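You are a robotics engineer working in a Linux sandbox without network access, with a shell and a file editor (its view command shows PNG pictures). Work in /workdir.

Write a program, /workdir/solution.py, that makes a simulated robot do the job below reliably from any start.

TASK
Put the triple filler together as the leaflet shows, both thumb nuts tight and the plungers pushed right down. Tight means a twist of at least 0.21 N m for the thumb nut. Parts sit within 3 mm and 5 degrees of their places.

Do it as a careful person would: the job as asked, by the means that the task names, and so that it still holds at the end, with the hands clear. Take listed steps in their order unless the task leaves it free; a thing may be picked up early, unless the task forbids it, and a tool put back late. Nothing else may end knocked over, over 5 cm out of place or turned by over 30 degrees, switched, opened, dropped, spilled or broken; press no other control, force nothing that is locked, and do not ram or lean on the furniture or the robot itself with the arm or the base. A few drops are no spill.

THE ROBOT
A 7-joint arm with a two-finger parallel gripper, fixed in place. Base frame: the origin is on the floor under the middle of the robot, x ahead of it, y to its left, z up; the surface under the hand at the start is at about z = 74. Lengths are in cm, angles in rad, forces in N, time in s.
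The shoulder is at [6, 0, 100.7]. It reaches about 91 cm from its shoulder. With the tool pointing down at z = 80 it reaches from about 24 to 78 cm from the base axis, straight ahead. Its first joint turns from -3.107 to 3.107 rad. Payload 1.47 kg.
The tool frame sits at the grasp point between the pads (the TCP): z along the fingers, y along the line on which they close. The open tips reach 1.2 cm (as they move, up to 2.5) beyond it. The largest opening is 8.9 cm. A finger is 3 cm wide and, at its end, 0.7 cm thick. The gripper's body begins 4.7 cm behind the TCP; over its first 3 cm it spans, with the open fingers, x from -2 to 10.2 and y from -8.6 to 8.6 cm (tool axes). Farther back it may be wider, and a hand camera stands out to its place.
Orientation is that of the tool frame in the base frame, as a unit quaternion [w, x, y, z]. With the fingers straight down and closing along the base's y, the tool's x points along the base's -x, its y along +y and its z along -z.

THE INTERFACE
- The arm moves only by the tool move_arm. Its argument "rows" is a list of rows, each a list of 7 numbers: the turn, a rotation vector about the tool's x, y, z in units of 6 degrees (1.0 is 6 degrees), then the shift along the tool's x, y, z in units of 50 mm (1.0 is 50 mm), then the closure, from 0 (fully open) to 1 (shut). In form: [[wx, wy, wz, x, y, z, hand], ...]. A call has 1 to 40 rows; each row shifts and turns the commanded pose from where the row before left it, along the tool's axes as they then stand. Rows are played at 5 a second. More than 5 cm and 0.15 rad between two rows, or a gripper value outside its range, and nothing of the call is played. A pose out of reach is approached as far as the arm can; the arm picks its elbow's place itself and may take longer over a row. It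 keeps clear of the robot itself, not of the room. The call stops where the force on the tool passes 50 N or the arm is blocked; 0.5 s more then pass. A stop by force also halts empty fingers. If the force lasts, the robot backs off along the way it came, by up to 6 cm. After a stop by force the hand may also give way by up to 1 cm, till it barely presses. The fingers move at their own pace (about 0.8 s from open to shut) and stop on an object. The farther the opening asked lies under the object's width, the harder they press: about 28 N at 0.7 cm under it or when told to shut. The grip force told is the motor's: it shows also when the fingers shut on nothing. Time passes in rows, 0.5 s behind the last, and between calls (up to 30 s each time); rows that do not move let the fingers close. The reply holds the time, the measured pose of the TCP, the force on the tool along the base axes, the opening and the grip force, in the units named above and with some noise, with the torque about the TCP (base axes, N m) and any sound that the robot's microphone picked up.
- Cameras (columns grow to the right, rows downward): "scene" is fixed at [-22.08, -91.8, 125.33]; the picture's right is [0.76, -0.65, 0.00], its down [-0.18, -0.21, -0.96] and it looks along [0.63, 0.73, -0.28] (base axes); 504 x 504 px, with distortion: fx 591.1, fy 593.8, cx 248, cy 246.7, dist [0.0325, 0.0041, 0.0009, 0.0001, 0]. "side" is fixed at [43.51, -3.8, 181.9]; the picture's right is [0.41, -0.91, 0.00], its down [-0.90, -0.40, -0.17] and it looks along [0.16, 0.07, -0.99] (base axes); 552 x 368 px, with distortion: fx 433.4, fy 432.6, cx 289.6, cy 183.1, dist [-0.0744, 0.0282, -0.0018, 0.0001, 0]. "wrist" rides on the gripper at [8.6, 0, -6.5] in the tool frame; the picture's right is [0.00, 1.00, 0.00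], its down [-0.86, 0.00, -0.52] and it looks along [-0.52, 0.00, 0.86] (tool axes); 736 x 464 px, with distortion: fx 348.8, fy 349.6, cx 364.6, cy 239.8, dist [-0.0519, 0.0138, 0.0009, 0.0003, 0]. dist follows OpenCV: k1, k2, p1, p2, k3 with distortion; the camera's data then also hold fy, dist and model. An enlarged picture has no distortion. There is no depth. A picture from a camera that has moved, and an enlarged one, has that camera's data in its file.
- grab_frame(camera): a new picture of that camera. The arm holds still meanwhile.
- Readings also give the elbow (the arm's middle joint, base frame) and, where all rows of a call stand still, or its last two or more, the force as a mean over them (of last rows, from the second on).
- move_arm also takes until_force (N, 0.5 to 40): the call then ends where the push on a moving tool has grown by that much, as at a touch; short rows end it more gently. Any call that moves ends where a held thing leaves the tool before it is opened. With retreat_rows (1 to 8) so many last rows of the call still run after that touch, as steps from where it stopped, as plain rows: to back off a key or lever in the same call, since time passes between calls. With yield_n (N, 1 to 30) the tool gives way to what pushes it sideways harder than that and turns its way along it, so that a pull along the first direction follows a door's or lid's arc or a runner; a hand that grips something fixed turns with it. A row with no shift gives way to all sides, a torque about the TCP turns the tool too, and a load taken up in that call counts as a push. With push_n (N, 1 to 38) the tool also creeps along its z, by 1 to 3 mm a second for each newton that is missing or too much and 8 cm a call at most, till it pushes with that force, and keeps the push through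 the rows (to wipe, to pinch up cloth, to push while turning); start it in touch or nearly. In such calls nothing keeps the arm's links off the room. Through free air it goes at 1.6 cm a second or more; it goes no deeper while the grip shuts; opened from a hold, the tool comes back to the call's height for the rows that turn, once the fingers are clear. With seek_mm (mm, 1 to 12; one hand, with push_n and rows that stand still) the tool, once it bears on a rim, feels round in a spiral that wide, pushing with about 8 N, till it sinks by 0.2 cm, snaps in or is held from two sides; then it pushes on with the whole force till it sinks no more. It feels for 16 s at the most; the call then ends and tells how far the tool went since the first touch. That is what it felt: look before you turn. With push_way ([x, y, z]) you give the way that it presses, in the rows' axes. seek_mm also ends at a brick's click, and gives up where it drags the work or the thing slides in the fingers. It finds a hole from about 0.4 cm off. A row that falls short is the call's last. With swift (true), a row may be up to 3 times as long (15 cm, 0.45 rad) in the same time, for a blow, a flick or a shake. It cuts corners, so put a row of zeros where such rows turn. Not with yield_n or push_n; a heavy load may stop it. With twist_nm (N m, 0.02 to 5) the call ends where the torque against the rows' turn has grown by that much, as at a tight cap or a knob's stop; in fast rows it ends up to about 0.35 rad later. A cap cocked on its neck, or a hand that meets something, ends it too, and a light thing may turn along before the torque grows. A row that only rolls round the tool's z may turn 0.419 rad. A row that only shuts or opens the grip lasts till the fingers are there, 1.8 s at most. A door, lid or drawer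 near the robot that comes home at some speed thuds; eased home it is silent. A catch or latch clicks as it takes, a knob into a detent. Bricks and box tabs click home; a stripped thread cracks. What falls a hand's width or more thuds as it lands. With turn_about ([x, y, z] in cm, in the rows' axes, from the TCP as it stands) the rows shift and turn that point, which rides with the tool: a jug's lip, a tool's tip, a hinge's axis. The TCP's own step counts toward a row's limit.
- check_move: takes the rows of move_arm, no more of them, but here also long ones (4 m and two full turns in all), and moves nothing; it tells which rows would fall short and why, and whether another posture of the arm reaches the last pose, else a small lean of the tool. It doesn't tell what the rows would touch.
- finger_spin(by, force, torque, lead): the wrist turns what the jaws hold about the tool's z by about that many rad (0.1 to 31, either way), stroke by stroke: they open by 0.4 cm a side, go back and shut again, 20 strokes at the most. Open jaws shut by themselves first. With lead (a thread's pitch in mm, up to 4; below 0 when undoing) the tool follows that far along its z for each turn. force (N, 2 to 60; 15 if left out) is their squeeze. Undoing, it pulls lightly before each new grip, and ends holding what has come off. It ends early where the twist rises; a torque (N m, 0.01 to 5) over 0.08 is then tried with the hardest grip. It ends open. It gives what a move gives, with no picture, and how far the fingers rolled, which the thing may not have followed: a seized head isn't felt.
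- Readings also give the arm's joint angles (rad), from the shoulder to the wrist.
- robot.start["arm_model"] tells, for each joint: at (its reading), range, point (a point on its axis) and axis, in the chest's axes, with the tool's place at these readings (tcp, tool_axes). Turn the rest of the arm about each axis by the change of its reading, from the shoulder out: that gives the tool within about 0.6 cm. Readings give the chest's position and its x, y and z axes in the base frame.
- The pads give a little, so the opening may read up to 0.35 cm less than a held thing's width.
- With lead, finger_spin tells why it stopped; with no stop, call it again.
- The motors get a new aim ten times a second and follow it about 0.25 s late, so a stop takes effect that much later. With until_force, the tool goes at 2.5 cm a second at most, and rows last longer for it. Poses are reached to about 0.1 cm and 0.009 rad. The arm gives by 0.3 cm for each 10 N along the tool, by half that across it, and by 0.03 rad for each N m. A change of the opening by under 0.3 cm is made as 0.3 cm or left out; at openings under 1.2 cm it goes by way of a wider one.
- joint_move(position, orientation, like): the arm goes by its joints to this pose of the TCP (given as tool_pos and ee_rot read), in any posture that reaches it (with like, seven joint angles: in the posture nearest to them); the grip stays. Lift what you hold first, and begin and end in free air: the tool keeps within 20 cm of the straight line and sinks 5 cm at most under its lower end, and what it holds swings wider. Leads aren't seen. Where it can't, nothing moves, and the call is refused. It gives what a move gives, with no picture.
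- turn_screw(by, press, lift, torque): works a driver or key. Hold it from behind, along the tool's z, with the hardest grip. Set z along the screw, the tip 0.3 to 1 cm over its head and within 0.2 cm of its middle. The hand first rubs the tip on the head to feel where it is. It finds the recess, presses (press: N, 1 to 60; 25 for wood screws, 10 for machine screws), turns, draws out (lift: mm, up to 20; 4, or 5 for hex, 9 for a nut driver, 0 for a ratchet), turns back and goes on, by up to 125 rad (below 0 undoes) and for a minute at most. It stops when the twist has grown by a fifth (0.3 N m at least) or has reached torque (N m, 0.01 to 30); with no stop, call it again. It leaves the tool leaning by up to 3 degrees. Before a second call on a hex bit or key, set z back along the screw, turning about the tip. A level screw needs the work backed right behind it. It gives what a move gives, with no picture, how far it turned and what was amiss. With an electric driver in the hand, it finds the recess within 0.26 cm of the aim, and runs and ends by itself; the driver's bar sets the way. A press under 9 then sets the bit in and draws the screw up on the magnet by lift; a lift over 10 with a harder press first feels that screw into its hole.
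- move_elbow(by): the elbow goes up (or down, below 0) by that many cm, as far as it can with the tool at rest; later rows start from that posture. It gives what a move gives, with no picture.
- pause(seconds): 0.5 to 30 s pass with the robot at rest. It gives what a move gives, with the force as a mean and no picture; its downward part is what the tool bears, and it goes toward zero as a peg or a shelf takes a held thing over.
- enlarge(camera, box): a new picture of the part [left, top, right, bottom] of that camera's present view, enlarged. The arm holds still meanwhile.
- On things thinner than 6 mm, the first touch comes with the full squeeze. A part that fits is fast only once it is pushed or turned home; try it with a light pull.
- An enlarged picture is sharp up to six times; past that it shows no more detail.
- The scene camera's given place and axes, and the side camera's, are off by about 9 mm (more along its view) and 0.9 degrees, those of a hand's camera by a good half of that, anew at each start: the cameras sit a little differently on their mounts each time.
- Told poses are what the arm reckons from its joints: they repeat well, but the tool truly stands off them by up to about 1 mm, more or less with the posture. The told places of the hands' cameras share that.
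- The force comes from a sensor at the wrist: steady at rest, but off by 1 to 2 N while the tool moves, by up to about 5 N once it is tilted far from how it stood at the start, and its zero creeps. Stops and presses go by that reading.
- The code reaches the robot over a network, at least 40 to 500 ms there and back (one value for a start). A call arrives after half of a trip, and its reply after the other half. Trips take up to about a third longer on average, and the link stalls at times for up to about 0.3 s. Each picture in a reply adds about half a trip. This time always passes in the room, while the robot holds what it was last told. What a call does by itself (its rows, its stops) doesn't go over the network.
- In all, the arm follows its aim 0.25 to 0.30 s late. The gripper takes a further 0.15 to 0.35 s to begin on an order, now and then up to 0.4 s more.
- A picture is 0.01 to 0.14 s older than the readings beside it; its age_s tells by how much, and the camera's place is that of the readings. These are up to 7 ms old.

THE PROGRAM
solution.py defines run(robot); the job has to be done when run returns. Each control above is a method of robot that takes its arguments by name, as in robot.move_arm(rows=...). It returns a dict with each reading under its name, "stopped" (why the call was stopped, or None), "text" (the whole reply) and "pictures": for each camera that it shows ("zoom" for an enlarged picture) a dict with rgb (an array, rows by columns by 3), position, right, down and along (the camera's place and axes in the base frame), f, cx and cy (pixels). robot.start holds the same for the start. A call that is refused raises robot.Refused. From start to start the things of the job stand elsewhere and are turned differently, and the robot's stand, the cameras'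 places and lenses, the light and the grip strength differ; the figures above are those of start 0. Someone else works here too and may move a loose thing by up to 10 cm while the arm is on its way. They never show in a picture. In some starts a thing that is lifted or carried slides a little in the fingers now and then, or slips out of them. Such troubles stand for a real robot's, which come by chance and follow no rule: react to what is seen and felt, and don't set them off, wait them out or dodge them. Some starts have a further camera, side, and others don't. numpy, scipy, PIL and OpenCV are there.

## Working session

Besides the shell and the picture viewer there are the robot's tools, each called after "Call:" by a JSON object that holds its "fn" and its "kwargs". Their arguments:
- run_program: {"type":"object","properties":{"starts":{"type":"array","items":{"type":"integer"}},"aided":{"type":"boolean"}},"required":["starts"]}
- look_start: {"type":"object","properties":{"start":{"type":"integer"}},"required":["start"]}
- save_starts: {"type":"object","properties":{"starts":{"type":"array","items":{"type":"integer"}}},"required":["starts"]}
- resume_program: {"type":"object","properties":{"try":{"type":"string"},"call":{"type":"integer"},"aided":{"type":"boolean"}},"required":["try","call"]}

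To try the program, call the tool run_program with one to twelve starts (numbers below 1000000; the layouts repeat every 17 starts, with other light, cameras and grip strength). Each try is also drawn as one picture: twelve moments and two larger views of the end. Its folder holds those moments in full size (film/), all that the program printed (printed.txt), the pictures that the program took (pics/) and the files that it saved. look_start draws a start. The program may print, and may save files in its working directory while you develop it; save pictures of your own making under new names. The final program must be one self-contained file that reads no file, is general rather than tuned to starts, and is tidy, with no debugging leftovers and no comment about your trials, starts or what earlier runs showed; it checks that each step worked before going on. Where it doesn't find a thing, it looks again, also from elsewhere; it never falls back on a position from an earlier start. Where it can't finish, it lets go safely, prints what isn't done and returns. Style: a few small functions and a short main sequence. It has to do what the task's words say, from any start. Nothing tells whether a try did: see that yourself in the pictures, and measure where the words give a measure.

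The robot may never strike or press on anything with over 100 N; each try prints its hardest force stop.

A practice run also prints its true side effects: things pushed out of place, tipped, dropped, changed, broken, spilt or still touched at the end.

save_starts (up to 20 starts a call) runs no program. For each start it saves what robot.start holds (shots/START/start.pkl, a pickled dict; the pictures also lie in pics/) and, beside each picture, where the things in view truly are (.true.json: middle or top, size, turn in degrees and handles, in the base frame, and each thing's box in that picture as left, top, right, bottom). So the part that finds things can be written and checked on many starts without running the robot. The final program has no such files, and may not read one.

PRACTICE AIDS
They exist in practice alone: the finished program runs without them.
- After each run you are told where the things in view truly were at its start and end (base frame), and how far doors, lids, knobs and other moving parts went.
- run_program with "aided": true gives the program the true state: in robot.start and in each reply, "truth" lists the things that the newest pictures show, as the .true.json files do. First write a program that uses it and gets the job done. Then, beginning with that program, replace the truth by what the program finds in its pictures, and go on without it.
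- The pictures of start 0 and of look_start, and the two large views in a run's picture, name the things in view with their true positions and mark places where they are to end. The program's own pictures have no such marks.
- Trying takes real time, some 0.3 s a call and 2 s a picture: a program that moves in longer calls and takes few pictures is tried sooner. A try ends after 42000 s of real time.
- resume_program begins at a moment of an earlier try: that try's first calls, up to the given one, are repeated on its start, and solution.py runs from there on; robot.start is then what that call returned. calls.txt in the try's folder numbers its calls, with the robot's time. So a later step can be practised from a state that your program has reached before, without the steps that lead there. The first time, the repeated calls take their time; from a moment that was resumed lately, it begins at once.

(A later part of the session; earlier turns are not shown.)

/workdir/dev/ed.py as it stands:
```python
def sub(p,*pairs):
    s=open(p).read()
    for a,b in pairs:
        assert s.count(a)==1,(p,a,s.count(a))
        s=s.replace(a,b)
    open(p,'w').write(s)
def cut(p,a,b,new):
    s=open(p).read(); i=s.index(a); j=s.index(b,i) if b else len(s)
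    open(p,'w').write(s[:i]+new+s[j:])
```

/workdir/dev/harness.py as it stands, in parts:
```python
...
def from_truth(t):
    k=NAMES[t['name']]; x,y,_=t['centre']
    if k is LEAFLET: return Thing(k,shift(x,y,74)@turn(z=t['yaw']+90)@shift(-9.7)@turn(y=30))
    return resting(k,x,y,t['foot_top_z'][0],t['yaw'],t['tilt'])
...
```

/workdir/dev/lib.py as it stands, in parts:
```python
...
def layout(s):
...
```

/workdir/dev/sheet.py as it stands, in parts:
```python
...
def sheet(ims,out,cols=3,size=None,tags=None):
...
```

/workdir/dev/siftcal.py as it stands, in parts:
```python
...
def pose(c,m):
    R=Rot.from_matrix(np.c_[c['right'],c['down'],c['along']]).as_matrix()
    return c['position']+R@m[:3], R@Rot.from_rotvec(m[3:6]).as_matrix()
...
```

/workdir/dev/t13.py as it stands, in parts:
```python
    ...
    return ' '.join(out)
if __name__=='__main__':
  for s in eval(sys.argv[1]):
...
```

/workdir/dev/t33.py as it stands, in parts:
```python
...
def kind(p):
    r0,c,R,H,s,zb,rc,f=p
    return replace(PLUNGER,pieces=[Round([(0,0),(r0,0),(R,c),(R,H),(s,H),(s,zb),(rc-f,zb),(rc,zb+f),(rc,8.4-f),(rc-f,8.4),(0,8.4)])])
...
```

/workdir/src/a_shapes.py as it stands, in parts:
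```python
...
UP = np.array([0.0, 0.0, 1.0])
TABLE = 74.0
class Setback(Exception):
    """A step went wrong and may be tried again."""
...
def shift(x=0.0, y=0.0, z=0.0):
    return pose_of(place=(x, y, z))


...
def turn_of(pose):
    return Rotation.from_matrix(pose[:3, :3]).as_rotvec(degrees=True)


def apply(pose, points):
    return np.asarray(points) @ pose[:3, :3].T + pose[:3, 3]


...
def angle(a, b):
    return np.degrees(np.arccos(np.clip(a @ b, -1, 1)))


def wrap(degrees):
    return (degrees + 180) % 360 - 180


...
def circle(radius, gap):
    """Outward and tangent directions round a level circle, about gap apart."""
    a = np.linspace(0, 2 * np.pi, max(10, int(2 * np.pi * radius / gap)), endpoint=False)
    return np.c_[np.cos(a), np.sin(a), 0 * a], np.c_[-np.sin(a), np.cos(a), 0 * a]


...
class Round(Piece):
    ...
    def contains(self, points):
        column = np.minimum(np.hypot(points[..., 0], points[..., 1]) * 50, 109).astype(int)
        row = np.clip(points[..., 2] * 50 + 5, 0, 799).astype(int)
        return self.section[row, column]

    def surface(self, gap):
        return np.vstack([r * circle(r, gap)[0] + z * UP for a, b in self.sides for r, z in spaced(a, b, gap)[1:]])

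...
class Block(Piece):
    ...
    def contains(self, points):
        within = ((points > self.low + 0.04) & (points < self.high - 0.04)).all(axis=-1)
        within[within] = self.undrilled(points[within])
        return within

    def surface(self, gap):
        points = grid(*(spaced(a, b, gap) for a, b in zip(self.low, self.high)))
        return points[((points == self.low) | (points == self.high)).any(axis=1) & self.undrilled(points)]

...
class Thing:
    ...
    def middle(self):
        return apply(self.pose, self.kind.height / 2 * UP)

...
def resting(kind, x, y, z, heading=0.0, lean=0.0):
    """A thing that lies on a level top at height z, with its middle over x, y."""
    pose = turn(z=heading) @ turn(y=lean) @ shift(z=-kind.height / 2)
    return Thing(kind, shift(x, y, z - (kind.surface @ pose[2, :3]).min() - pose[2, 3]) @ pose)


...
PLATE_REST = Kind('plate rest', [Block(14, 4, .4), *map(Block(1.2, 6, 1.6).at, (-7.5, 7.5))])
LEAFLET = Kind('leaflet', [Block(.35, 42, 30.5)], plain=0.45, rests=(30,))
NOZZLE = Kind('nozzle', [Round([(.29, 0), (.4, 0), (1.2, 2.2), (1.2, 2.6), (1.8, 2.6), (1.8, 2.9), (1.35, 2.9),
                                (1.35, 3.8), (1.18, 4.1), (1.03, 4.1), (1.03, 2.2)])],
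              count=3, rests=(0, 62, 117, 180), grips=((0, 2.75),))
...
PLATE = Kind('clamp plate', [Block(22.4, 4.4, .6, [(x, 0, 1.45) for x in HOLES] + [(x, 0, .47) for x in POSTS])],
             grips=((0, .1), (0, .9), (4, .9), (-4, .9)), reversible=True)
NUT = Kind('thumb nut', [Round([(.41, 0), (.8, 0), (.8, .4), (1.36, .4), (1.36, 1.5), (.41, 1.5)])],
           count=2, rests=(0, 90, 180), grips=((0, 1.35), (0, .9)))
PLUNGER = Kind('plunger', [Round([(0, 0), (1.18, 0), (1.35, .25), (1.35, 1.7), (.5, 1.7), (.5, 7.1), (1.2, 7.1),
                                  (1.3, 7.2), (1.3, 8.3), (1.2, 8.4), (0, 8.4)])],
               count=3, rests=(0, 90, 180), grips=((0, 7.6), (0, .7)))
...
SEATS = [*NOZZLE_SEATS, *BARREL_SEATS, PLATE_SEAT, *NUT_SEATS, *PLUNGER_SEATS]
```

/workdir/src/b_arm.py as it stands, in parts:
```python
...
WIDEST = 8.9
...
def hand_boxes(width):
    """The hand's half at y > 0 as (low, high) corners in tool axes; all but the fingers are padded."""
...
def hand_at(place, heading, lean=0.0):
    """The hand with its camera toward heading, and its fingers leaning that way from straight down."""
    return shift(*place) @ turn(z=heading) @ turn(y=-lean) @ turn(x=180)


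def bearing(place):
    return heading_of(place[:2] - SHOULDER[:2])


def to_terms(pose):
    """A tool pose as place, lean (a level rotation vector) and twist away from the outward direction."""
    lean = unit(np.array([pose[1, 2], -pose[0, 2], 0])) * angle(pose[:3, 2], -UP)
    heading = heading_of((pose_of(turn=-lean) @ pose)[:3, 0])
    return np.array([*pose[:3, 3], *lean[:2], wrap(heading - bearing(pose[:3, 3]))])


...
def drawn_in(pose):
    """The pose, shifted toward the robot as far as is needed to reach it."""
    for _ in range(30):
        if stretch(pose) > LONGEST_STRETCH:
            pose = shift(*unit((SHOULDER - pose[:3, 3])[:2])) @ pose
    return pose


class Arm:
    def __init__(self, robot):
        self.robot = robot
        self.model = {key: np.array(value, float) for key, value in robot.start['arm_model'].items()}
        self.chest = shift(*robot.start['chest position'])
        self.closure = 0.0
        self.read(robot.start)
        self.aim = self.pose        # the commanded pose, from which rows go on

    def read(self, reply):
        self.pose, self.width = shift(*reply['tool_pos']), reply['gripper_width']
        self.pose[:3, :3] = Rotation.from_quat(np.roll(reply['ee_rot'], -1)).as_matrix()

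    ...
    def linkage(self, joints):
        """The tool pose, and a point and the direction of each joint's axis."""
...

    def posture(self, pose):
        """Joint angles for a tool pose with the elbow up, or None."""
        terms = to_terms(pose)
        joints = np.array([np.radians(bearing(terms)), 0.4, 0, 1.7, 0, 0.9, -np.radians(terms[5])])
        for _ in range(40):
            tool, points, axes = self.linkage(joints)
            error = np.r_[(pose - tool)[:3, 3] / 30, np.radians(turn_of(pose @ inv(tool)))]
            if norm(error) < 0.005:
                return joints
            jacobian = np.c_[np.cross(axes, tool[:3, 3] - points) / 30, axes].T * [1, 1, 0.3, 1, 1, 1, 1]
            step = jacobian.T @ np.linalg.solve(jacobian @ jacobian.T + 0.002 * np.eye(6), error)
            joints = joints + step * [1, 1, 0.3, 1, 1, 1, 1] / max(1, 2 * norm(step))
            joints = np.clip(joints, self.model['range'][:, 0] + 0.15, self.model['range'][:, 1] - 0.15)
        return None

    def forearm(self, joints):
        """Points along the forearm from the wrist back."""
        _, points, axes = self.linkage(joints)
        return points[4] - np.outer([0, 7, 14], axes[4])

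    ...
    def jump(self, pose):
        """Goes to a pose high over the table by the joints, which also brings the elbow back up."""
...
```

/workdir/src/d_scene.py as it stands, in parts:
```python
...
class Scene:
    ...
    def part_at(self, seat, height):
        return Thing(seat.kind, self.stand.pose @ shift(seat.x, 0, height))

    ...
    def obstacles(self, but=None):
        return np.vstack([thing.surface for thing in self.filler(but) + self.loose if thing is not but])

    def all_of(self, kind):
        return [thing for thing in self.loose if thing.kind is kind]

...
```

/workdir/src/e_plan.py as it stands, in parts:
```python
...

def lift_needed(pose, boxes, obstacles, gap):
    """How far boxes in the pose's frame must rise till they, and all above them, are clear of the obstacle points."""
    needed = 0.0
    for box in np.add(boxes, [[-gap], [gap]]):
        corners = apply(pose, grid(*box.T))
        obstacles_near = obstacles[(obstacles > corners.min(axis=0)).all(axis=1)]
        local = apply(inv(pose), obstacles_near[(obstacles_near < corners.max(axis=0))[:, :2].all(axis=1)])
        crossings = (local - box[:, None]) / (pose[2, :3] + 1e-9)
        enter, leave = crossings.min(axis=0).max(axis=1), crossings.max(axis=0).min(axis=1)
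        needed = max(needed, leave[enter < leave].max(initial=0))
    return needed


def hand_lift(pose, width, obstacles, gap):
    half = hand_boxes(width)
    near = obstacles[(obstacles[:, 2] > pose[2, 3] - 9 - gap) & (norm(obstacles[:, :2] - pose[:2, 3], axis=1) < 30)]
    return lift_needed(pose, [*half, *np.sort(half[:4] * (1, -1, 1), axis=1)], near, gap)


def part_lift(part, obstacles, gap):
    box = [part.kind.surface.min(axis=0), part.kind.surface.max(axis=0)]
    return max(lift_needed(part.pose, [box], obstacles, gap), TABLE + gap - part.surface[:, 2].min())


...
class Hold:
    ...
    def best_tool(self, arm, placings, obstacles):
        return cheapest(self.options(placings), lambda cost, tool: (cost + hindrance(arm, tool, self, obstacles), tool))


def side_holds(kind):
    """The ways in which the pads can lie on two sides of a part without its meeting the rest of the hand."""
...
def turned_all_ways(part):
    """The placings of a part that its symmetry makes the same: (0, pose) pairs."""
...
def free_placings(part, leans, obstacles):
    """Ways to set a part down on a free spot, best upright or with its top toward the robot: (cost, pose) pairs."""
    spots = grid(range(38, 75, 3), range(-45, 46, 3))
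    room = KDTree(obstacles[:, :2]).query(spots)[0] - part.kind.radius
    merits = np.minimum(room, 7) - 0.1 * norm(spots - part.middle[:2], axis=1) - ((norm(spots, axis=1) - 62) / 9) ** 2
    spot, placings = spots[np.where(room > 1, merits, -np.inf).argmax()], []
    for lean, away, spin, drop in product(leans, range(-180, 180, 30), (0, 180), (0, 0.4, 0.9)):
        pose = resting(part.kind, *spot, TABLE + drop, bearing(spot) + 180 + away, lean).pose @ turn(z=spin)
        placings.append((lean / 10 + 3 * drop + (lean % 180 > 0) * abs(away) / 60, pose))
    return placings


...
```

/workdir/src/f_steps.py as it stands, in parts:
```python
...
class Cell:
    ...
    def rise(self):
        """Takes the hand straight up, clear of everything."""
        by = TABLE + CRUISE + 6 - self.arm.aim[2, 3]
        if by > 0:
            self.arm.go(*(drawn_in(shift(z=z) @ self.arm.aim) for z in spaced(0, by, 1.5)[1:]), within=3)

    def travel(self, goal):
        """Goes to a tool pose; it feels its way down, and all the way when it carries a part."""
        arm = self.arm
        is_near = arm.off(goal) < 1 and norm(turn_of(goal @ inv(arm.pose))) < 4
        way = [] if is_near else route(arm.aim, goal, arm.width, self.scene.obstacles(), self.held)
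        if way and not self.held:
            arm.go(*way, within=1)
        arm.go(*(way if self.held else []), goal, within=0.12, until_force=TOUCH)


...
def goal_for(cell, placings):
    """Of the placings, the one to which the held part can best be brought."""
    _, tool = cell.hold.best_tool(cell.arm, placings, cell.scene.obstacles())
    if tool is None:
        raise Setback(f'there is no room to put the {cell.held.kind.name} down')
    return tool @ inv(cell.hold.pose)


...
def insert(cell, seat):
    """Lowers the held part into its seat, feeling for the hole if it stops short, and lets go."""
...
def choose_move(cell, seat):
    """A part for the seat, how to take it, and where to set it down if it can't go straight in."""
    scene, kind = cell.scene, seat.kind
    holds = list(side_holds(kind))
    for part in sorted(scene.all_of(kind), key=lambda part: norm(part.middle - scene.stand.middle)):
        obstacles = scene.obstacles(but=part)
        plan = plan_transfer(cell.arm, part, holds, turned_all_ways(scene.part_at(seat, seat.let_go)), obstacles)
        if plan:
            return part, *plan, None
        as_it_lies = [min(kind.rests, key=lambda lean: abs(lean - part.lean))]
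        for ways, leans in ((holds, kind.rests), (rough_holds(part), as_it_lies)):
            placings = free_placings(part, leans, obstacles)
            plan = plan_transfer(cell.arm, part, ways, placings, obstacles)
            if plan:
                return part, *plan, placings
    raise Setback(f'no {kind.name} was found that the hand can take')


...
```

```bash
cd /workdir && export OMP_NUM_THREADS=1 OPENBLAS_NUM_THREADS=1 && python3 - <<'E'
import sys; sys.path.insert(0,'dev')
from ed import *
cut('src/b_arm.py','    def posture(','    def forearm','''    def posture(self, pose):
        """Joint angles for a tool pose with the elbow up and the forearm not rolled over, or None."""
        terms, eagerness = to_terms(pose), np.array([1, 1, 0.3, 1, 1, 1, 1])
        low, high = self.model['range'].T + np.outer([1, -1], [.15, .15, .15, .15, 1.2, .15, .15])
        for bend in (0.9, -0.9):
            joints = np.array([np.radians(bearing(terms)), 0.4, 0, 1.7, 0, bend, -np.radians(terms[5])])
            for _ in range(30):
                tool, points, axes = self.linkage(joints)
                error = np.r_[(pose - tool)[:3, 3] / 30, np.radians(turn_of(pose @ inv(tool)))]
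                if norm(error) < 0.005:
                    return joints
                jacobian = np.c_[np.cross(axes, tool[:3, 3] - points) / 30, axes].T * eagerness
                step = jacobian.T @ np.linalg.solve(jacobian @ jacobian.T + 0.002 * np.eye(6), error)
                joints = np.clip(joints + step * eagerness / max(1, 2 * norm(step)), low, high)
        return None

''')
sub('src/b_arm.py',("        self.pose, self.width = shift(*reply['tool_pos']), reply['gripper_width']\n","        self.pose, self.width, self.joints = shift(*reply['tool_pos']), reply['gripper_width'], reply['joint angles']\n"),
("class Arm:","""def is_bent_back(joints):
    \"\"\"Whether the wrist would have to pass its straight position to get to its usual bend.\"\"\"
    return joints is not None and np.sin(joints[5]) * np.cos(joints[4]) < 0.1


class Arm:"""))
sub('src/f_steps.py',("""        way = [] if is_near else""","""        if not is_near and (is_bent_back(arm.joints) or is_bent_back(arm.posture(goal))):
            self.rise()
            arm.jump(drawn_in(shift(z=arm.pose[2, 3] - goal[2, 3]) @ goal))
        way = [] if is_near else"""),
("""    raise Setback(f'no {kind.name} was found""","""    scene.loose = [thing for thing in scene.loose if thing.kind is not kind]
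    raise Setback(f'no {kind.name} was found"""))
sub('src/e_plan.py',("""    room = KDTree(obstacles[:, :2]).query(spots)[0] - part.kind.radius
    merits = np.minimum(room, 7) - 0.1 * norm(spots - part.middle[:2], axis=1) - ((norm(spots, axis=1) - 62) / 9) ** 2
""","""    room = KDTree(obstacles[:, :2]).query(spots)[0] - part.kind.radius
    merits = np.minimum(room, 7) - 0.1 * norm(spots - part.middle[:2], axis=1) - ((norm(spots, axis=1) - 62) / 9) ** 2
    leaning_hands = [hand_at((*spot, TABLE + 3), bearing(spot), 70) for spot in spots]
    merits -= [min(hand_lift(hand, WIDEST, obstacles, 1.5), 5) for hand in leaning_hands]
"""))
E
cd dev; cat > mc.py <<'E'
from lib import *
LEAF={0:(94.2,1,-91),1:(91.1,9,-92)}
def sample(seed):
    rng=np.random.default_rng(seed); s=int(rng.integers(17)); sc,arm=layout(s)
    if not sc.all_of(LEAFLET): sc.loose.append(from_truth({'name':'leaflet','centre':[94.2,sc.stand.middle[1],0],'yaw':-90}))
    if not sc.all_of(PLATE_REST): p=sc.all_of(PLATE)[0]; sc.loose.append(resting(PLATE_REST,*p.middle[:2],74,p.heading))
    i=int(rng.integers(12))
    for seat in SEATS[:i+1]:
        part=min(sc.all_of(seat.kind),key=lambda p:norm(p.middle-sc.stand.middle)); sc.loose.remove(part)
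        if seat is not SEATS[i]: sc.seated[seat]=seat.home
    k=seat.kind; obst=KDTree(sc.obstacles())
    while True:
        u=rng.random(); xy=(part.middle*(1-u)+u*sc.part_at(seat,0).middle)[:2]+rng.normal(0,6,2)
        lean=rng.choice([l for l in k.rests if not (k in (NOZZLE,PLUNGER) and l==0)])
        on=(abs(apply(inv(sc.stand.pose),(*xy,74))[:2])<(11.7,5.2)).all()
        t=resting(k,*xy,74+1.2*on,rng.uniform(0,360),lean)
        if not any(o.kind.contains(apply(inv(o.pose),t.surface+.05*UP)).any() for o in sc.things) and t.middle[0]<84: break
    sc.loose.append(t); return s,sc,arm,seat,t
def play(seed,verbose=False):
    s,sc,arm,seat,t=sample(seed); cell=types.SimpleNamespace(scene=sc,arm=arm); out=[]; t0=time.time()
    desc='%d L%d %s x%g at %s on stand %s l%.0f h%.0f'%(seed,s,t.kind.name,seat.x,t.middle.round(1),apply(inv(sc.stand.pose),t.middle)[:2].round(1),t.lean,wrap(t.heading-sc.stand.heading))
    # other parts of the kind go first
    for other in [o for o in sc.all_of(seat.kind) if o is not t]:
        sc.loose.remove(other); sc.seated[seat]=seat.home; seat=SEATS[SEATS.index(seat)+1]
    for n in range(6):
        try: part,hold,tool,stop=choose_move(cell,seat)
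        except Setback: return 'FAIL-noplan %s %s %.0fs'%(desc,out,time.time()-t0)
        if not stop: return 'ok %s %s %.0fs'%(desc,out,time.time()-t0)
        sc.loose.remove(part); cell.hold=hold; cell.held=part
        part=Thing(part.kind,goal_for(cell,stop)); part.pose=shift(z=74-part.surface[:,2].min())@part.pose; sc.loose.append(part)
        out.append('%s%s l%.0f'%('' if hold.is_firm else 'R',part.middle[:2].round(),part.lean))
    return 'FAIL-loop %s %s %.0fs'%(desc,out,time.time()-t0)
if __name__=='__main__':
    for seed in eval(sys.argv[1]): print(play(seed),flush=True)
E
(timeout 560 python3 mc.py 'range(0,400,2)' > mc0.txt &  timeout 560 python3 mc.py 'range(1,400,2)' > mc1.txt; wait); cat mc0.txt mc1.txt | cut -d' ' -f1 | sort | uniq -c; grep -h FAIL mc0.txt mc1.txt
```

```text
      8 FAIL-noplan
     57 ok
FAIL-noplan 6 L7 clamp plate x0 at [51.  -2.4 75.5] on stand [0.5 2.9] l0 h-66 [] 21s
FAIL-noplan 28 L11 plunger x0 at [61.4 -0.4 76.6] on stand [ 0.4 -2.1] l90 h-151 [] 57s
FAIL-noplan 40 L9 thumb nut x9.85 at [ 58.1 -12.7  76.6] on stand [-1.6  1.9] l90 h48 [] 44s
FAIL-noplan 62 L7 thumb nut x-9.85 at [45.5 -7.7 76. ] on stand [-6.  -1.1] l0 h-12 [] 106s
FAIL-noplan 11 L2 nozzle x0 at [63.8  5.3 77.2] on stand [-1.5 -0.7] l117 h64 [] 31s
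FAIL-noplan 13 L15 plunger x0 at [58.4 -7.6 76.6] on stand [-4.6 -3.8] l90 h161 [] 40s
FAIL-noplan 41 L11 plunger x5 at [61.3  6.2 76.6] on stand [-6.2 -2.2] l90 h-144 [] 44s
FAIL-noplan 53 L12 nozzle x-5 at [65.8 -4.7 77.2] on stand [-0.3  2.3] l117 h-30 [] 25s
```

```bash
cd /workdir/dev && export OMP_NUM_THREADS=1 OPENBLAS_NUM_THREADS=1 && cat mc0.txt | cut -c1-150 | head -40; python3 -m cProfile -s tottime mc.py '[28,0,2,4]' | head -32 | cut -c1-150
```

```text
ok 0 L14 thumb nut x-9.85 at [74.  -4.3 74.8] on stand [-17.3   9.2] l0 h145 [] 1s
ok 2 L14 barrel x-5 at [ 51.1 -46.7  77. ] on stand [25.7 30.8] l0 h145 [] 0s
ok 4 L12 plunger x5 at [40.  19.  78.2] on stand [-24.  -23.5] l180 h154 ['[47. 30.] l90'] 10s
FAIL-noplan 6 L7 clamp plate x0 at [51.  -2.4 75.5] on stand [0.5 2.9] l0 h-66 [] 21s
ok 8 L12 barrel x-5 at [72.8  1.  77. ] on stand [-6.   9.3] l0 h90 [] 4s
ok 10 L13 plunger x5 at [63.5 16.3 78.2] on stand [ -1.3 -19.2] l180 h-117 ['[62. 15.] l90'] 21s
ok 12 L10 barrel x-5 at [59.9 -6.6 77. ] on stand [-6.  -5.1] l90 h-57 ['[ 56. -30.] l0'] 16s
ok 14 L2 plunger x-5 at [51.2  1.4 75.4] on stand [  2.4 -13.3] l90 h-73 [] 9s
ok 16 L9 clamp plate x0 at [ 60.3 -15.8  75.5] on stand [1.9 3.2] l0 h108 [] 10s
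ok 18 L15 barrel x0 at [ 55.  -23.9  75.8] on stand [-1.2 12.5] l90 h23 [] 6s
ok 20 L15 barrel x-5 at [ 76.4 -11.3  77. ] on stand [-22.6  -0.1] l0 h-180 [] 4s
ok 22 L13 barrel x0 at [ 44.8 -28.8  77. ] on stand [ 5.9 29.1] l0 h-166 [] 0s
ok 24 L6 barrel x-5 at [49.3 -3.6 77. ] on stand [  2.9 -14.7] l0 h88 [] 1s
ok 26 L14 barrel x5 at [ 63.5 -31.   75.8] on stand [ 6.6 25. ] l90 h-18 [] 6s
FAIL-noplan 28 L11 plunger x0 at [61.4 -0.4 76.6] on stand [ 0.4 -2.1] l90 h-151 [] 57s
ok 30 L1 nozzle x5 at [62.3 24.1 75.3] on stand [-19.6   3.7] l62 h55 ['[41. 42.] l62'] 27s
ok 32 L14 nozzle x0 at [50.7 11.5 76. ] on stand [ -7.3 -17. ] l117 h135 ['[56. 15.] l62'] 17s
ok 34 L1 nozzle x-5 at [73.8 16.6 75.3] on stand [-14.9  16.6] l62 h27 [] 11s
ok 36 L6 nozzle x5 at [55.3 17.8 76. ] on stand [-18.3  -7.9] l180 h-88 ['[53. 27.] l117', '[53. 27.] l62'] 18s
ok 38 L4 barrel x5 at [59.1 -4.1 77. ] on stand [  3.6 -13.3] l0 h-4 [] 0s
FAIL-noplan 40 L9 thumb nut x9.85 at [ 58.1 -12.7  76.6] on stand [-1.6  1.9] l90 h48 [] 44s
ok 42 L1 plunger x-5 at [57.2 25.6 75.4] on stand [-19.9  -1.6] l90 h94 ['[53. 30.] l0'] 12s
ok 44 L11 nozzle x0 at [49.7 15.6 76. ] on stand [-15.6 -13.8] l117 h39 ['[47. 18.] l62'] 20s
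ok 46 L8 plunger x0 at [67.9  8.1 75.4] on stand [ 18.5 -12.1] l90 h-54 ['[62. 15.] l90'] 18s
ok 48 L2 barrel x0 at [ 77.7 -13.1  77. ] on stand [16.9 13.2] l0 h90 [] 1s
ok 50 L13 plunger x-5 at [50.5 12.  75.4] on stand [ 10.3 -11.9] l90 h-70 [] 14s
ok 52 L16 thumb nut x-9.85 at [ 56.8 -11.3  75.4] on stand [-5.  -9.7] l90 h-82 ['[ 56. -30.] l90'] 25s
ok 54 L5 nozzle x5 at [73.4 21.2 76. ] on stand [ 22.8 -27.4] l180 h60 ['[44. 45.] l117', '[44. 45.] l62'] 16s
ok 56 L6 thumb nut x9.85 at [ 81.5 -10.9  75.4] on stand [11.3 17.3] l90 h-178 ['R[ 56. -24.] l90'] 30s
ok 58 L8 barrel x-5 at [ 41.3 -24.4  75.8] on stand [-16.2  11.6] l90 h-34 [] 5s
ok 60 L2 barrel x-5 at [51.8 10.4 75.8] on stand [ -6.6 -12.7] l90 h90 [] 6s
FAIL-noplan 62 L7 thumb nut x-9.85 at [45.5 -7.7 76. ] on stand [-6.  -1.1] l0 h-12 [] 106s
ok 64 L8 plunger x5 at [54.7 10.1 78.2] on stand [19.4  1.2] l180 h-55 ['[59. 15.] l90'] 15s
FAIL-noplan 28 L11 plunger x0 at [61.4 -0.4 76.6] on stand [ 0.4 -2.1] l90 h-151 [] 55s
ok 0 L14 thumb nut x-9.85 at [74.  -4.3 74.8] on stand [-17.3   9.2] l0 h145 [] 1s
ok 2 L14 barrel x-5 at [ 51.1 -46.7  77. ] on stand [25.7 30.8] l0 h145 [] 0s
ok 4 L12 plunger x5 at [40.  19.  78.2] on stand [-24.  -23.5] l180 h154 ['[47. 30.] l90'] 11s
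         28331641 function calls (27898210 primitive calls) in 67.020 seconds

   Ordered by: internal time

   ncalls  tottime  percall  cumtime  percall filename:lineno(function)
  1570205   28.987    0.000   28.987    0.000 {method 'reduce' of 'numpy.ufunc' objects}
    11443   15.412    0.001   47.818    0.004 <string>:962(lift_needed)
    11443    3.431    0.000   55.383    0.005 <string>:975(hand_lift)
   356934    1.542    0.000    6.587    0.000 _linalg.py:2623(norm)
   446310    1.477    0.000    2.217    0.000 _stride_tricks_impl.py:340(_broadcast_to)
   359259    1.067    0.000    1.103    0.000 <string>:48(apply)
   211227    0.930    0.000    0.930    0.000 {Rodrigues}
   115269    0.727    0.000    3.607    0.000 <string>:367(to_terms)
   148771    0.712    0.000    4.030    0.000 _function_base_impl.py:5134(meshgrid)
     4756    0.692    0.000    2.266    0.000 <string>:1020(<genexpr>)
   157651    0.684    0.000    1.517    0.000 _linalg.py:557(inv)
   148771    0.502    0.000    0.593    0.000 shape_base.py:380(stack)
    98944    0.486    0.000    0.763    0.000 <string>:386(stretch)
     6045    0.420    0.000    4.438    0.001 <string>:1043(options)
   211227    0.412    0.000    1.745    0.000 <string>:29(pose_of)
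     8525    0.406    0.000    1.147    0.000 <string>:428(linkage)
  1249557    0.396    0.000    0.396    0.000 {built-in method numpy.array}
   233603    0.349    0.000    0.349    0.000 <string>:64(heading_of)
   148771    0.343    0.000    2.801    0.000 _stride_tricks_impl.py:481(broadcast_arrays)
   115296    0.309    0.000    0.713    0.000 <string>:56(angle)
   148771    0.293    0.000    5.107    0.000 <string>:72(grid)
   224713    0.281    0.000    0.390    0.000 _twodim_base_impl.py:176(eye)
455598/56472    0.253    0.000   51.728    0.001 {built-in method builtins.any}
```

```bash
cd /workdir && export OMP_NUM_THREADS=1 OPENBLAS_NUM_THREADS=1 && python3 - <<'E'
import sys; sys.path.insert(0,'dev')
from ed import *
cut('src/e_plan.py','def lift_needed','def part_lift','''def in_column(points, low, high):
    """The points in the space between two corners or above it."""
    x, y, z = points.T
    return points[(x > low[0]) & (x < high[0]) & (y > low[1]) & (y < high[1]) & (z > low[2])]


def lift_needed(pose, boxes, obstacles, gap):
    """How far boxes in the pose's frame must rise till they, and all above them, are clear of the obstacle points."""
    needed, boxes = 0.0, np.add(boxes, [[-gap], [gap]])
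    middles, spans = apply(pose, boxes.mean(axis=1)), np.ptp(boxes, axis=1) @ abs(pose[:3, :3]).T / 2
    obstacles = in_column(obstacles, (middles - spans).min(axis=0), (middles + spans).max(axis=0))
    for box, near in zip(boxes, map(partial(in_column, obstacles), middles - spans, middles + spans)):
        if len(near):
            crossings = (pose[:3, :3].T @ (near - pose[:3, 3]).T - box[..., None]) / (pose[2, :3, None] + 1e-9)
            enter, leave = crossings.min(axis=0).max(axis=0), crossings.max(axis=0).min(axis=0)
            needed = max(needed, leave[enter < leave].max(initial=0))
    return needed


def hand_lift(pose, width, obstacles, gap):
    half = hand_boxes(width)
    return lift_needed(pose, np.r_[half, np.sort(half[:4] * (1, -1, 1), axis=1)], obstacles, gap)


''')
E
cd dev;  python3 -m cProfile -s cumtime mc.py '[28,0,2,4]' | head -42 | cut -c1-150
```

```text
FAIL-noplan 28 L11 plunger x0 at [61.4 -0.4 76.6] on stand [ 0.4 -2.1] l90 h-151 [] 11s
ok 0 L14 thumb nut x-9.85 at [74.  -4.3 74.8] on stand [-17.3   9.2] l0 h145 [] 1s
ok 2 L14 barrel x-5 at [ 51.1 -46.7  77. ] on stand [25.7 30.8] l0 h145 [] 0s
ok 4 L12 plunger x5 at [40.  19.  78.2] on stand [-24.  -23.5] l180 h154 ['[47. 30.] l90'] 3s
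         11331982 function calls (11297678 primitive calls) in 15.790 seconds

   Ordered by: cumulative time

   ncalls  tottime  percall  cumtime  percall filename:lineno(function)
    385/1    0.023    0.000   15.794   15.794 {built-in method builtins.exec}
        1    0.000    0.000   15.794   15.794 mc.py:1(<module>)
        4    0.001    0.000   15.450    3.862 mc.py:19(play)
        5    0.001    0.000   15.379    3.076 <string>:1353(choose_move)
        8    0.002    0.000   14.623    1.828 <string>:1107(plan_transfer)
     1166    0.010    0.000   11.164    0.010 <string>:1054(best_tool)
   1174/9    0.012    0.000   11.163    1.240 <string>:1030(cheapest)
      627    0.002    0.000   11.156    0.018 <string>:1111(weigh)
    12164    0.008    0.000    9.556    0.001 <string>:1055(<lambda>)
    12164    0.047    0.000    9.548    0.001 <string>:1017(hindrance)
     9321    0.008    0.000    6.292    0.001 {built-in method builtins.any}
    11443    0.052    0.000    4.450    0.000 <string>:981(hand_lift)
     6045    0.404    0.000    4.420    0.001 <string>:1048(options)
    11443    0.758    0.000    4.158    0.000 <string>:968(lift_needed)
   114070    0.158    0.000    4.003    0.000 <string>:1012(awkwardness)
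     6745    0.008    0.000    3.989    0.001 <string>:1023(<lambda>)
    16979    0.007    0.000    3.976    0.000 <string>:1023(<genexpr>)
   115269    0.725    0.000    3.575    0.000 <string>:367(to_terms)
     4879    0.010    0.000    3.450    0.001 <string>:1116(least)
   160202    2.808    0.000    2.808    0.000 <string>:962(in_column)
   345491    1.020    0.000    2.583    0.000 _linalg.py:2623(norm)
     1199    0.162    0.000    2.522    0.002 <string>:441(posture)
     4756    0.666    0.000    2.212    0.000 <string>:1025(<genexpr>)
   450241    1.727    0.000    1.727    0.000 {method 'reduce' of 'numpy.ufunc' objects}
   211227    0.406    0.000    1.695    0.000 <string>:29(pose_of)
     8525    0.402    0.000    1.132    0.000 <string>:428(linkage)
       56    0.003    0.000    0.916    0.016 __init__.py:1(<module>)
71855/53423    0.031    0.000    0.908    0.000 {built-in method builtins.min}
   211227    0.903    0.000    0.903    0.000 {Rodrigues}
    98944    0.477    0.000    0.752    0.000 <string>:386(stretch)
   115296    0.305    0.000    0.701    0.000 <string>:56(angle)
     7336    0.187    0.000    0.661    0.000 <string>:44(turn_of)
   115274    0.210    0.000    0.643    0.000 <string>:52(unit)
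```

```bash
cd /workdir/dev && export OMP_NUM_THREADS=1 OPENBLAS_NUM_THREADS=1 && (timeout 570 python3 mc.py 'range(66,800,2)' > mc0.txt &  timeout 570 python3 mc.py 'range(65,800,2)' > mc1.txt; wait); cat mc0.txt mc1.txt | cut -d' ' -f1 | sort | uniq -c; grep -h FAIL mc0.txt mc1.txt | sort -k4,4
```

```text
      8 FAIL-loop
     35 FAIL-noplan
    191 ok
FAIL-noplan 238 L11 barrel x0 at [60.4  0.9 77. ] on stand [-0.9 -3.1] l90 h12 [] 6s
FAIL-noplan 180 L4 clamp plate x0 at [58.6  7.3 75.5] on stand [ 3.9 -1.8] l0 h-67 [] 6s
FAIL-noplan 186 L0 clamp plate x0 at [53.1  5.3 75.5] on stand [0.8 1.4] l0 h-104 [] 7s
FAIL-noplan 193 L10 clamp plate x0 at [ 57.5 -10.5  75.5] on stand [-6.7 -0.6] l0 h-88 [] 6s
FAIL-noplan 212 L0 clamp plate x0 at [ 78.8 -23.8  74.3] on stand [31.1 25.6] l0 h173 [] 1s
FAIL-noplan 231 L3 clamp plate x0 at [64.2  2.7 75.5] on stand [0.  1.1] l0 h-70 [] 6s
FAIL-noplan 232 L11 clamp plate x0 at [65.  -5.9 75.5] on stand [5.9 1.5] l0 h-143 [] 7s
FAIL-noplan 87 L10 clamp plate x0 at [ 78.3 -23.9  74.3] on stand [-31.2  -3.7] l0 h-48 [] 1s
FAIL-noplan 112 L3 nozzle x0 at [61.6  5.8 77.2] on stand [-2.9 -1.6] l117 h-89 [] 4s
FAIL-noplan 152 L11 nozzle x5 at [72.3 23.4 76. ] on stand [-23.4   8.8] l180 h14 [] 4s
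FAIL-noplan 173 L14 nozzle x-5 at [53.1 -7.  77.2] on stand [ 1.3 -0.6] l117 h13 [] 5s
FAIL-noplan 184 L6 nozzle x-5 at [58.6  8.6 76.5] on stand [-9.  -4.8] l62 h173 [] 6s
FAIL-noplan 242 L12 nozzle x0 at [67.3 -8.1 76.5] on stand [3.1 3.8] l62 h-40 [] 7s
FAIL-noplan 273 L2 nozzle x5 at [63.7  6.5 76.5] on stand [-2.7 -0.8] l62 h23 [] 9s
FAIL-noplan 295 L3 nozzle x0 at [82.8 15.8 76. ] on stand [-13.7  19.2] l180 h-153 [] 3s
FAIL-noplan 65 L2 nozzle x-5 at [64.6 -2.2 76.5] on stand [6.  0.1] l62 h106 [] 4s
FAIL-noplan 104 L11 plunger x0 at [60.1  4.5 76.6] on stand [-4.5 -3.4] l90 h27 [] 9s
FAIL-noplan 147 L0 plunger x5 at [53.1  6.4 76.6] on stand [-0.3  1.5] l90 h-171 [] 11s
FAIL-noplan 174 L6 plunger x5 at [64.9 -0.3 76.6] on stand [0.1 1.1] l90 h-26 [] 9s
FAIL-noplan 191 L1 plunger x5 at [59.3  5.7 76.6] on stand [-1.   4.9] l90 h-10 [] 10s
FAIL-noplan 197 L15 plunger x5 at [ 50.9 -11.3  76.6] on stand [ 2.9 -0.1] l90 h-134 [] 9s
FAIL-noplan 229 L9 plunger x0 at [ 58.9 -10.4  76.6] on stand [-3.7  3.1] l90 h-143 [] 9s
FAIL-noplan 276 L10 plunger x-5 at [53.9 -4.5 76.6] on stand [ 0.  -2.9] l90 h-177 [] 10s
FAIL-loop 114 L2 thumb nut x9.85 at [66.3 20.6 74.8] on stand [-16.8   1.8] l180 h-38 ['R[50. 12.] l180', 'R[50. 12.] l180', 'R[50. 12.] l180', 'R[50. 12.] l180', 'R[50. 12.] l180', 'R[50. 12.] l180'] 29s
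FAIL-loop 148 L1 thumb nut x-9.85 at [74.8 15.4 74.8] on stand [-14.   17.8] l180 h83 ['R[ 59. -21.] l180', 'R[ 59. -21.] l180', 'R[ 59. -21.] l180', 'R[ 59. -21.] l180', 'R[ 59. -21.] l180', 'R[ 59. -21.] l180'] 22s
FAIL-loop 154 L5 thumb nut x-9.85 at [ 64.9 -18.4  74.8] on stand [-13.5  -9.5] l180 h-25 ['R[ 53. -33.] l180', 'R[ 53. -33.] l180', 'R[ 53. -33.] l180', 'R[ 53. -33.] l180', 'R[ 53. -33.] l180', 'R[ 53. -33.] l180'] 23s
FAIL-loop 219 L2 thumb nut x9.85 at [75.7 30.2 74.8] on stand [-26.4  11.2] l180 h24 ['R[41. 45.] l180', 'R[41. 45.] l180', 'R[41. 45.] l180', 'R[41. 45.] l180', 'R[41. 45.] l180', 'R[41. 45.] l180'] 22s
FAIL-loop 278 L8 thumb nut x9.85 at [ 68.5 -19.7  74.8] on stand [ -9.1 -15.1] l180 h-92 ['R[ 53. -36.] l180', 'R[ 53. -36.] l180', 'R[ 53. -36.] l180', 'R[ 53. -36.] l180', 'R[ 53. -36.] l180', 'R[ 53. -36.] l180'] 24s
FAIL-loop 299 L13 thumb nut x9.85 at [ 64.4 -21.9  74.8] on stand [-11.4  17.7] l180 h16 ['R[ 62. -18.] l180', 'R[ 62. -18.] l180', 'R[ 62. -18.] l180', 'R[ 62. -18.] l180', 'R[ 62. -18.] l180', 'R[ 62. -18.] l180'] 24s
FAIL-loop 313 L5 thumb nut x-9.85 at [ 63.8 -14.2  74.8] on stand [-9.2 -9.5] l180 h13 ['R[ 53. -33.] l180', 'R[ 53. -33.] l180', 'R[ 53. -33.] l180', 'R[ 53. -33.] l180', 'R[ 53. -33.] l180', 'R[ 53. -33.] l180'] 25s
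FAIL-loop 96 L14 thumb nut x9.85 at [ 48.4 -25.2  74.8] on stand [15.6 11.7] l180 h32 ['R[ 53. -30.] l180', 'R[ 53. -30.] l180', 'R[ 53. -30.] l180', 'R[ 53. -30.] l180', 'R[ 53. -30.] l180', 'R[ 53. -30.] l180'] 21s
FAIL-noplan 105 L4 thumb nut x-9.85 at [56.9  7.8 76.6] on stand [ 2.2 -1.3] l90 h70 [] 11s
FAIL-noplan 131 L7 thumb nut x-9.85 at [48.7 -6.4 76.6] on stand [-2.7 -0.5] l90 h-17 [] 13s
FAIL-noplan 145 L8 thumb nut x-9.85 at [ 54.3 -10.4  76. ] on stand [-1.1 -0.2] l180 h160 [] 9s
FAIL-noplan 200 L0 thumb nut x-9.85 at [55.   6.1 76.6] on stand [0.  3.4] l90 h-140 [] 13s
FAIL-noplan 225 L14 thumb nut x-9.85 at [58.7 -9.6 76. ] on stand [-1.8  4.8] l180 h111 [] 7s
FAIL-noplan 226 L15 thumb nut x9.85 at [ 44.1 -15.5  76.6] on stand [9.7 4.1] l90 h-141 [] 14s
FAIL-noplan 228 L11 thumb nut x-9.85 at [62.8 -6.5 76. ] on stand [ 6.5 -0.7] l180 h83 [] 8s
FAIL-noplan 248 L8 thumb nut x-9.85 at [ 53.4 -12.7  76. ] on stand [-3.5  0.5] l180 h35 [] 9s
FAIL-noplan 259 L3 thumb nut x-9.85 at [70.1  8.5 74.8] on stand [-6.   6.8] l180 h36 [] 6s
FAIL-noplan 293 L1 thumb nut x9.85 at [53.   4.4 76. ] on stand [ 1.7 -1. ] l0 h103 [] 24s
FAIL-noplan 92 L7 thumb nut x-9.85 at [58.4 -7.3 76.6] on stand [ 6.6 -3.4] l90 h-63 [] 10s
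FAIL-noplan 97 L2 thumb nut x9.85 at [66.7  2.2 76. ] on stand [1.6 2.2] l180 h-1 [] 7s
```

```bash
cd /workdir && sed -i 's/grips=((0, 1.35), (0, .9)))/grips=((0, 1.35), (0, .9), (0, .28)))/' src/a_shapes.py && cd dev && export OMP_NUM_THREADS=1 OPENBLAS_NUM_THREADS=1 && python3 mc.py '[114,148,259]' && cat > mcv.py <<'E'
from mc import *
ims=[];seeds=eval(sys.argv[1])
for seed in seeds:
    s,sc,arm,seat,t=sample(seed); im=np.full((400,400,3),255,np.uint8)
    for o in sc.things:
        P=o.surface; P=P[P[:,2].argsort()]
        for p in P:
            q=(int(200-(p[1]-t.middle[1])*10),int(200-(p[0]-t.middle[0])*10)); g=int(max(0,220-(p[2]-74)*15))
            cv2.circle(im,q,2,(255,0,0) if o is t else (g,g,g),-1)
    for p in t.surface: cv2.circle(im,(int(200-(p[1]-t.middle[1])*10),int(200-(p[0]-t.middle[0])*10)),0,(255,0,0),-1)
    ims.append(im)
sheet(ims,'/workdir/pics/z.png',4,1,seeds)
E
python3 mcv.py '[212,87,152,295,259,184,226,225,191,242,229,104]'
```

```text
FAIL-loop 114 L2 thumb nut x9.85 at [66.3 20.6 74.8] on stand [-16.8   1.8] l180 h-38 ['[50. 12.] l180', '[50. 12.] l180', '[50. 12.] l180', '[50. 12.] l180', '[50. 12.] l180', '[50. 12.] l180'] 31s
ok 148 L1 thumb nut x-9.85 at [74.8 15.4 74.8] on stand [-14.   17.8] l180 h83 ['[ 59. -21.] l90'] 7s
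FAIL-noplan 259 L3 thumb nut x-9.85 at [70.1  8.5 74.8] on stand [-6.   6.8] l180 h36 [] 8s
```

View /workdir/pics/z.png

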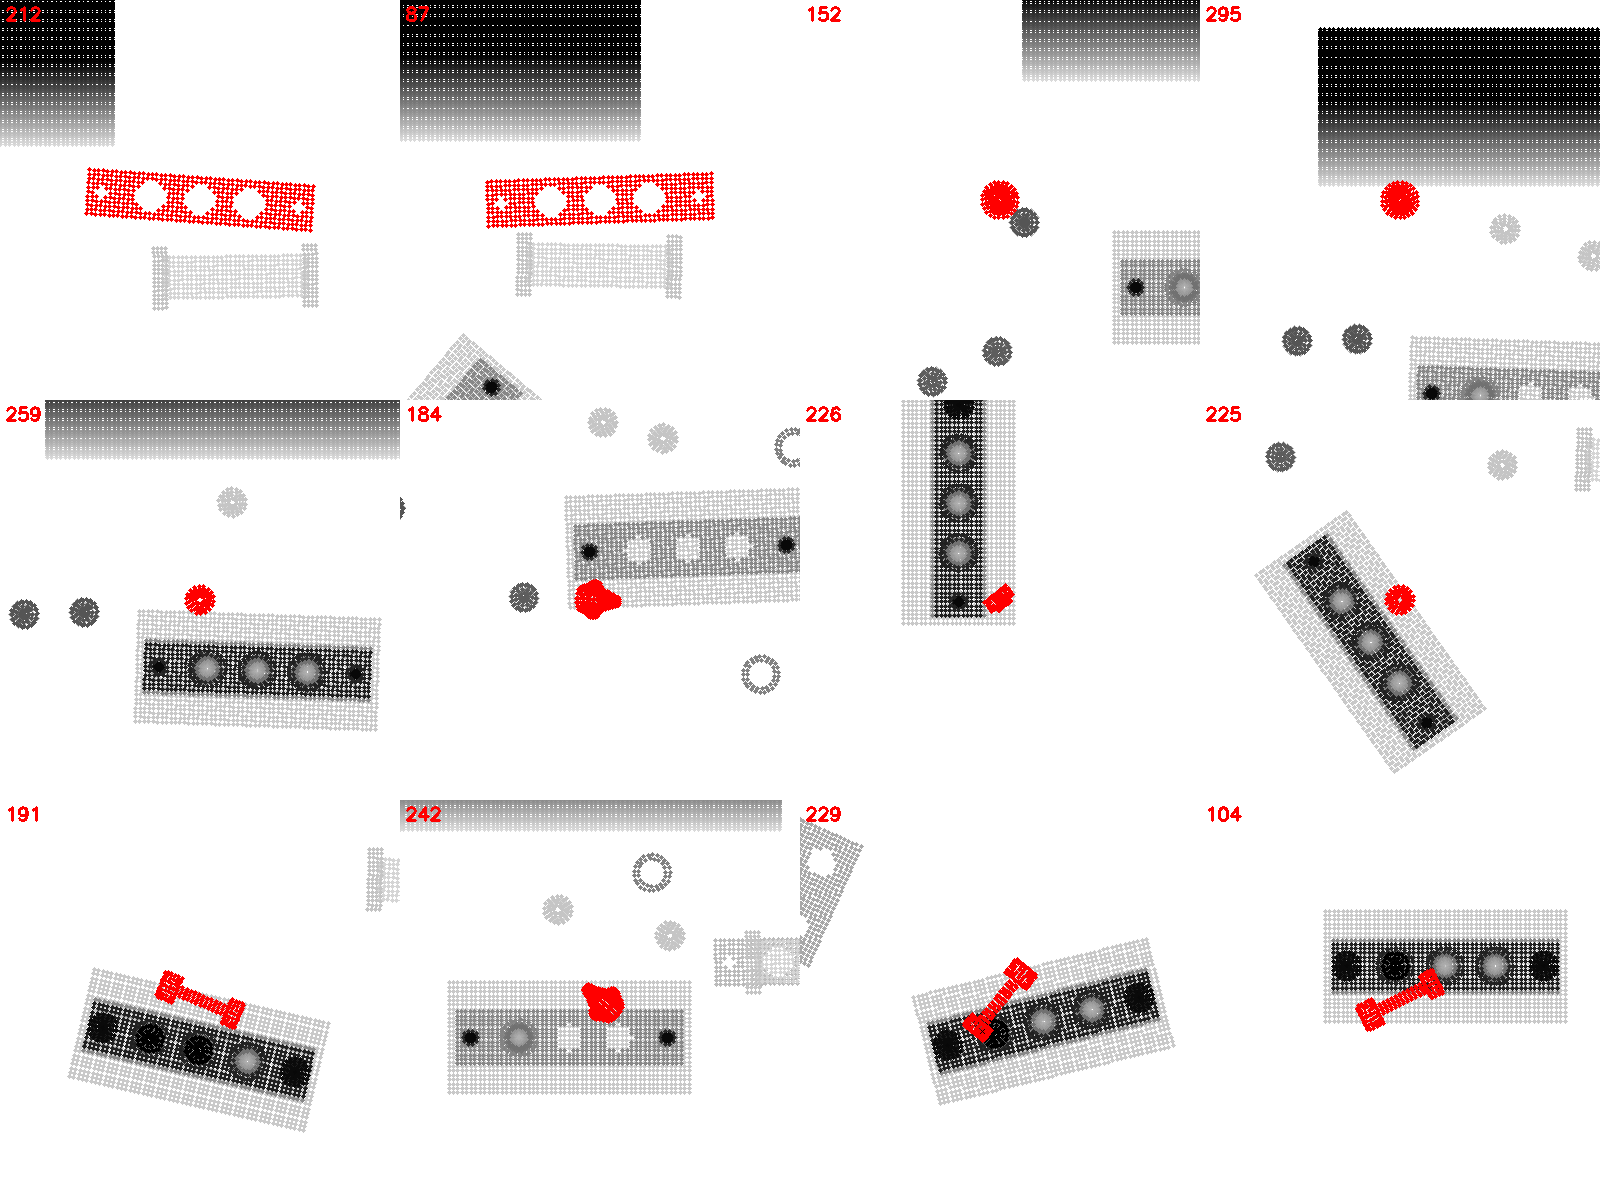

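```bash
cd /workdir/dev && export OMP_NUM_THREADS=1 OPENBLAS_NUM_THREADS=1 && cat > t36.py <<'E'
from mc import *
s,sc,arm,seat,t=sample(114); sc.loose.remove(t); ob=sc.obstacles()
t=resting(NUT,50,12,74,0,180)
pl=free_placings(t,(90,),ob); print(pl[0][1][:3,3],sc.stand.middle)
for h in side_holds(NUT):
    if h.opening<4: continue
    a,ta=h.best_tool(arm,turned_all_ways(t),ob)
    if a<np.inf:
        b,tb=h.best_tool(arm,pl,ob); print('%.0f'%angle(h.pose[:3,2],-UP),h.pose[:3,3],'%.1f %.1f %.1f'%(h.cost,a,b),to_terms(ta),tb is not None and to_terms(tb))
E
python3 t36.py
```

```text
[49.28 11.8  75.36] [64.5   3.8  81.05]
170 [ 0.3   0.   -1.43] 2.5 0.1 inf [49.71 11.92 76.93  2.59 -9.66 -0.26] False
170 [-0.54  0.   -1.57] 3.4 0.1 inf [50.46 12.27 77.07  5.   -8.66 14.58] False
160 [-0.21  0.   -1.64] 3.4 0.3 inf [ 50.2   12.05  77.14   5.18 -19.32  -0.25] False
150 [ 0.13  0.   -1.65] 3.4 0.7 inf [ 49.87  11.97  77.15   7.76 -28.98  -0.26] False
140 [ 0.46  0.   -1.59] 3.4 1.3 inf [ 49.55  11.88  77.09  10.35 -38.64  -0.26] False
130 [ 0.78  0.   -1.48] 3.4 2.1 inf [ 49.25  11.8   76.98  12.94 -48.3   -0.26] False
120 [ 1.08  0.   -1.32] 3.4 3.0 14.5 [ 48.96  11.72  76.82  15.53 -57.96  -0.26] [ 50.55  10.    77.34  28.94   7.89 -87.4 ]
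140 [-0.46  0.   -1.59] 3.4 1.9 inf [ 50.12  11.55  77.09  38.64  10.35 -89.67] False
150 [-0.13  0.   -1.65] 3.4 1.5 inf [ 50.07  11.89  77.15  25.98  15.   -75.1 ] False
160 [ 0.21  0.   -1.64] 3.4 0.8 inf [ 49.82  11.9   77.14 -10.    17.32  14.81] False
170 [-0.3   0.   -1.43] 2.5 0.5 inf [50.26 12.15 76.93 -5.    8.66 14.65] False
170 [ 0.54  0.   -1.57] 3.4 0.5 inf [49.54 11.73 77.07 -5.    8.66 14.92] False
180 [-0.   0.  -1.2] 2.0 0.0 inf [50.   12.   76.7  -0.   -0.   14.74] False
180 [-0.    0.   -1.45] 2.5 0.0 inf [50.   12.   76.95 -0.   -0.   14.74] False
180 [ 0.85  0.   -1.45] 3.4 0.0 inf [49.26 11.57 76.95 -0.   -0.   15.02] False
180 [-0.85  0.   -1.45] 3.4 0.0 inf [50.74 12.43 76.95 -0.   -0.   14.48] False
```

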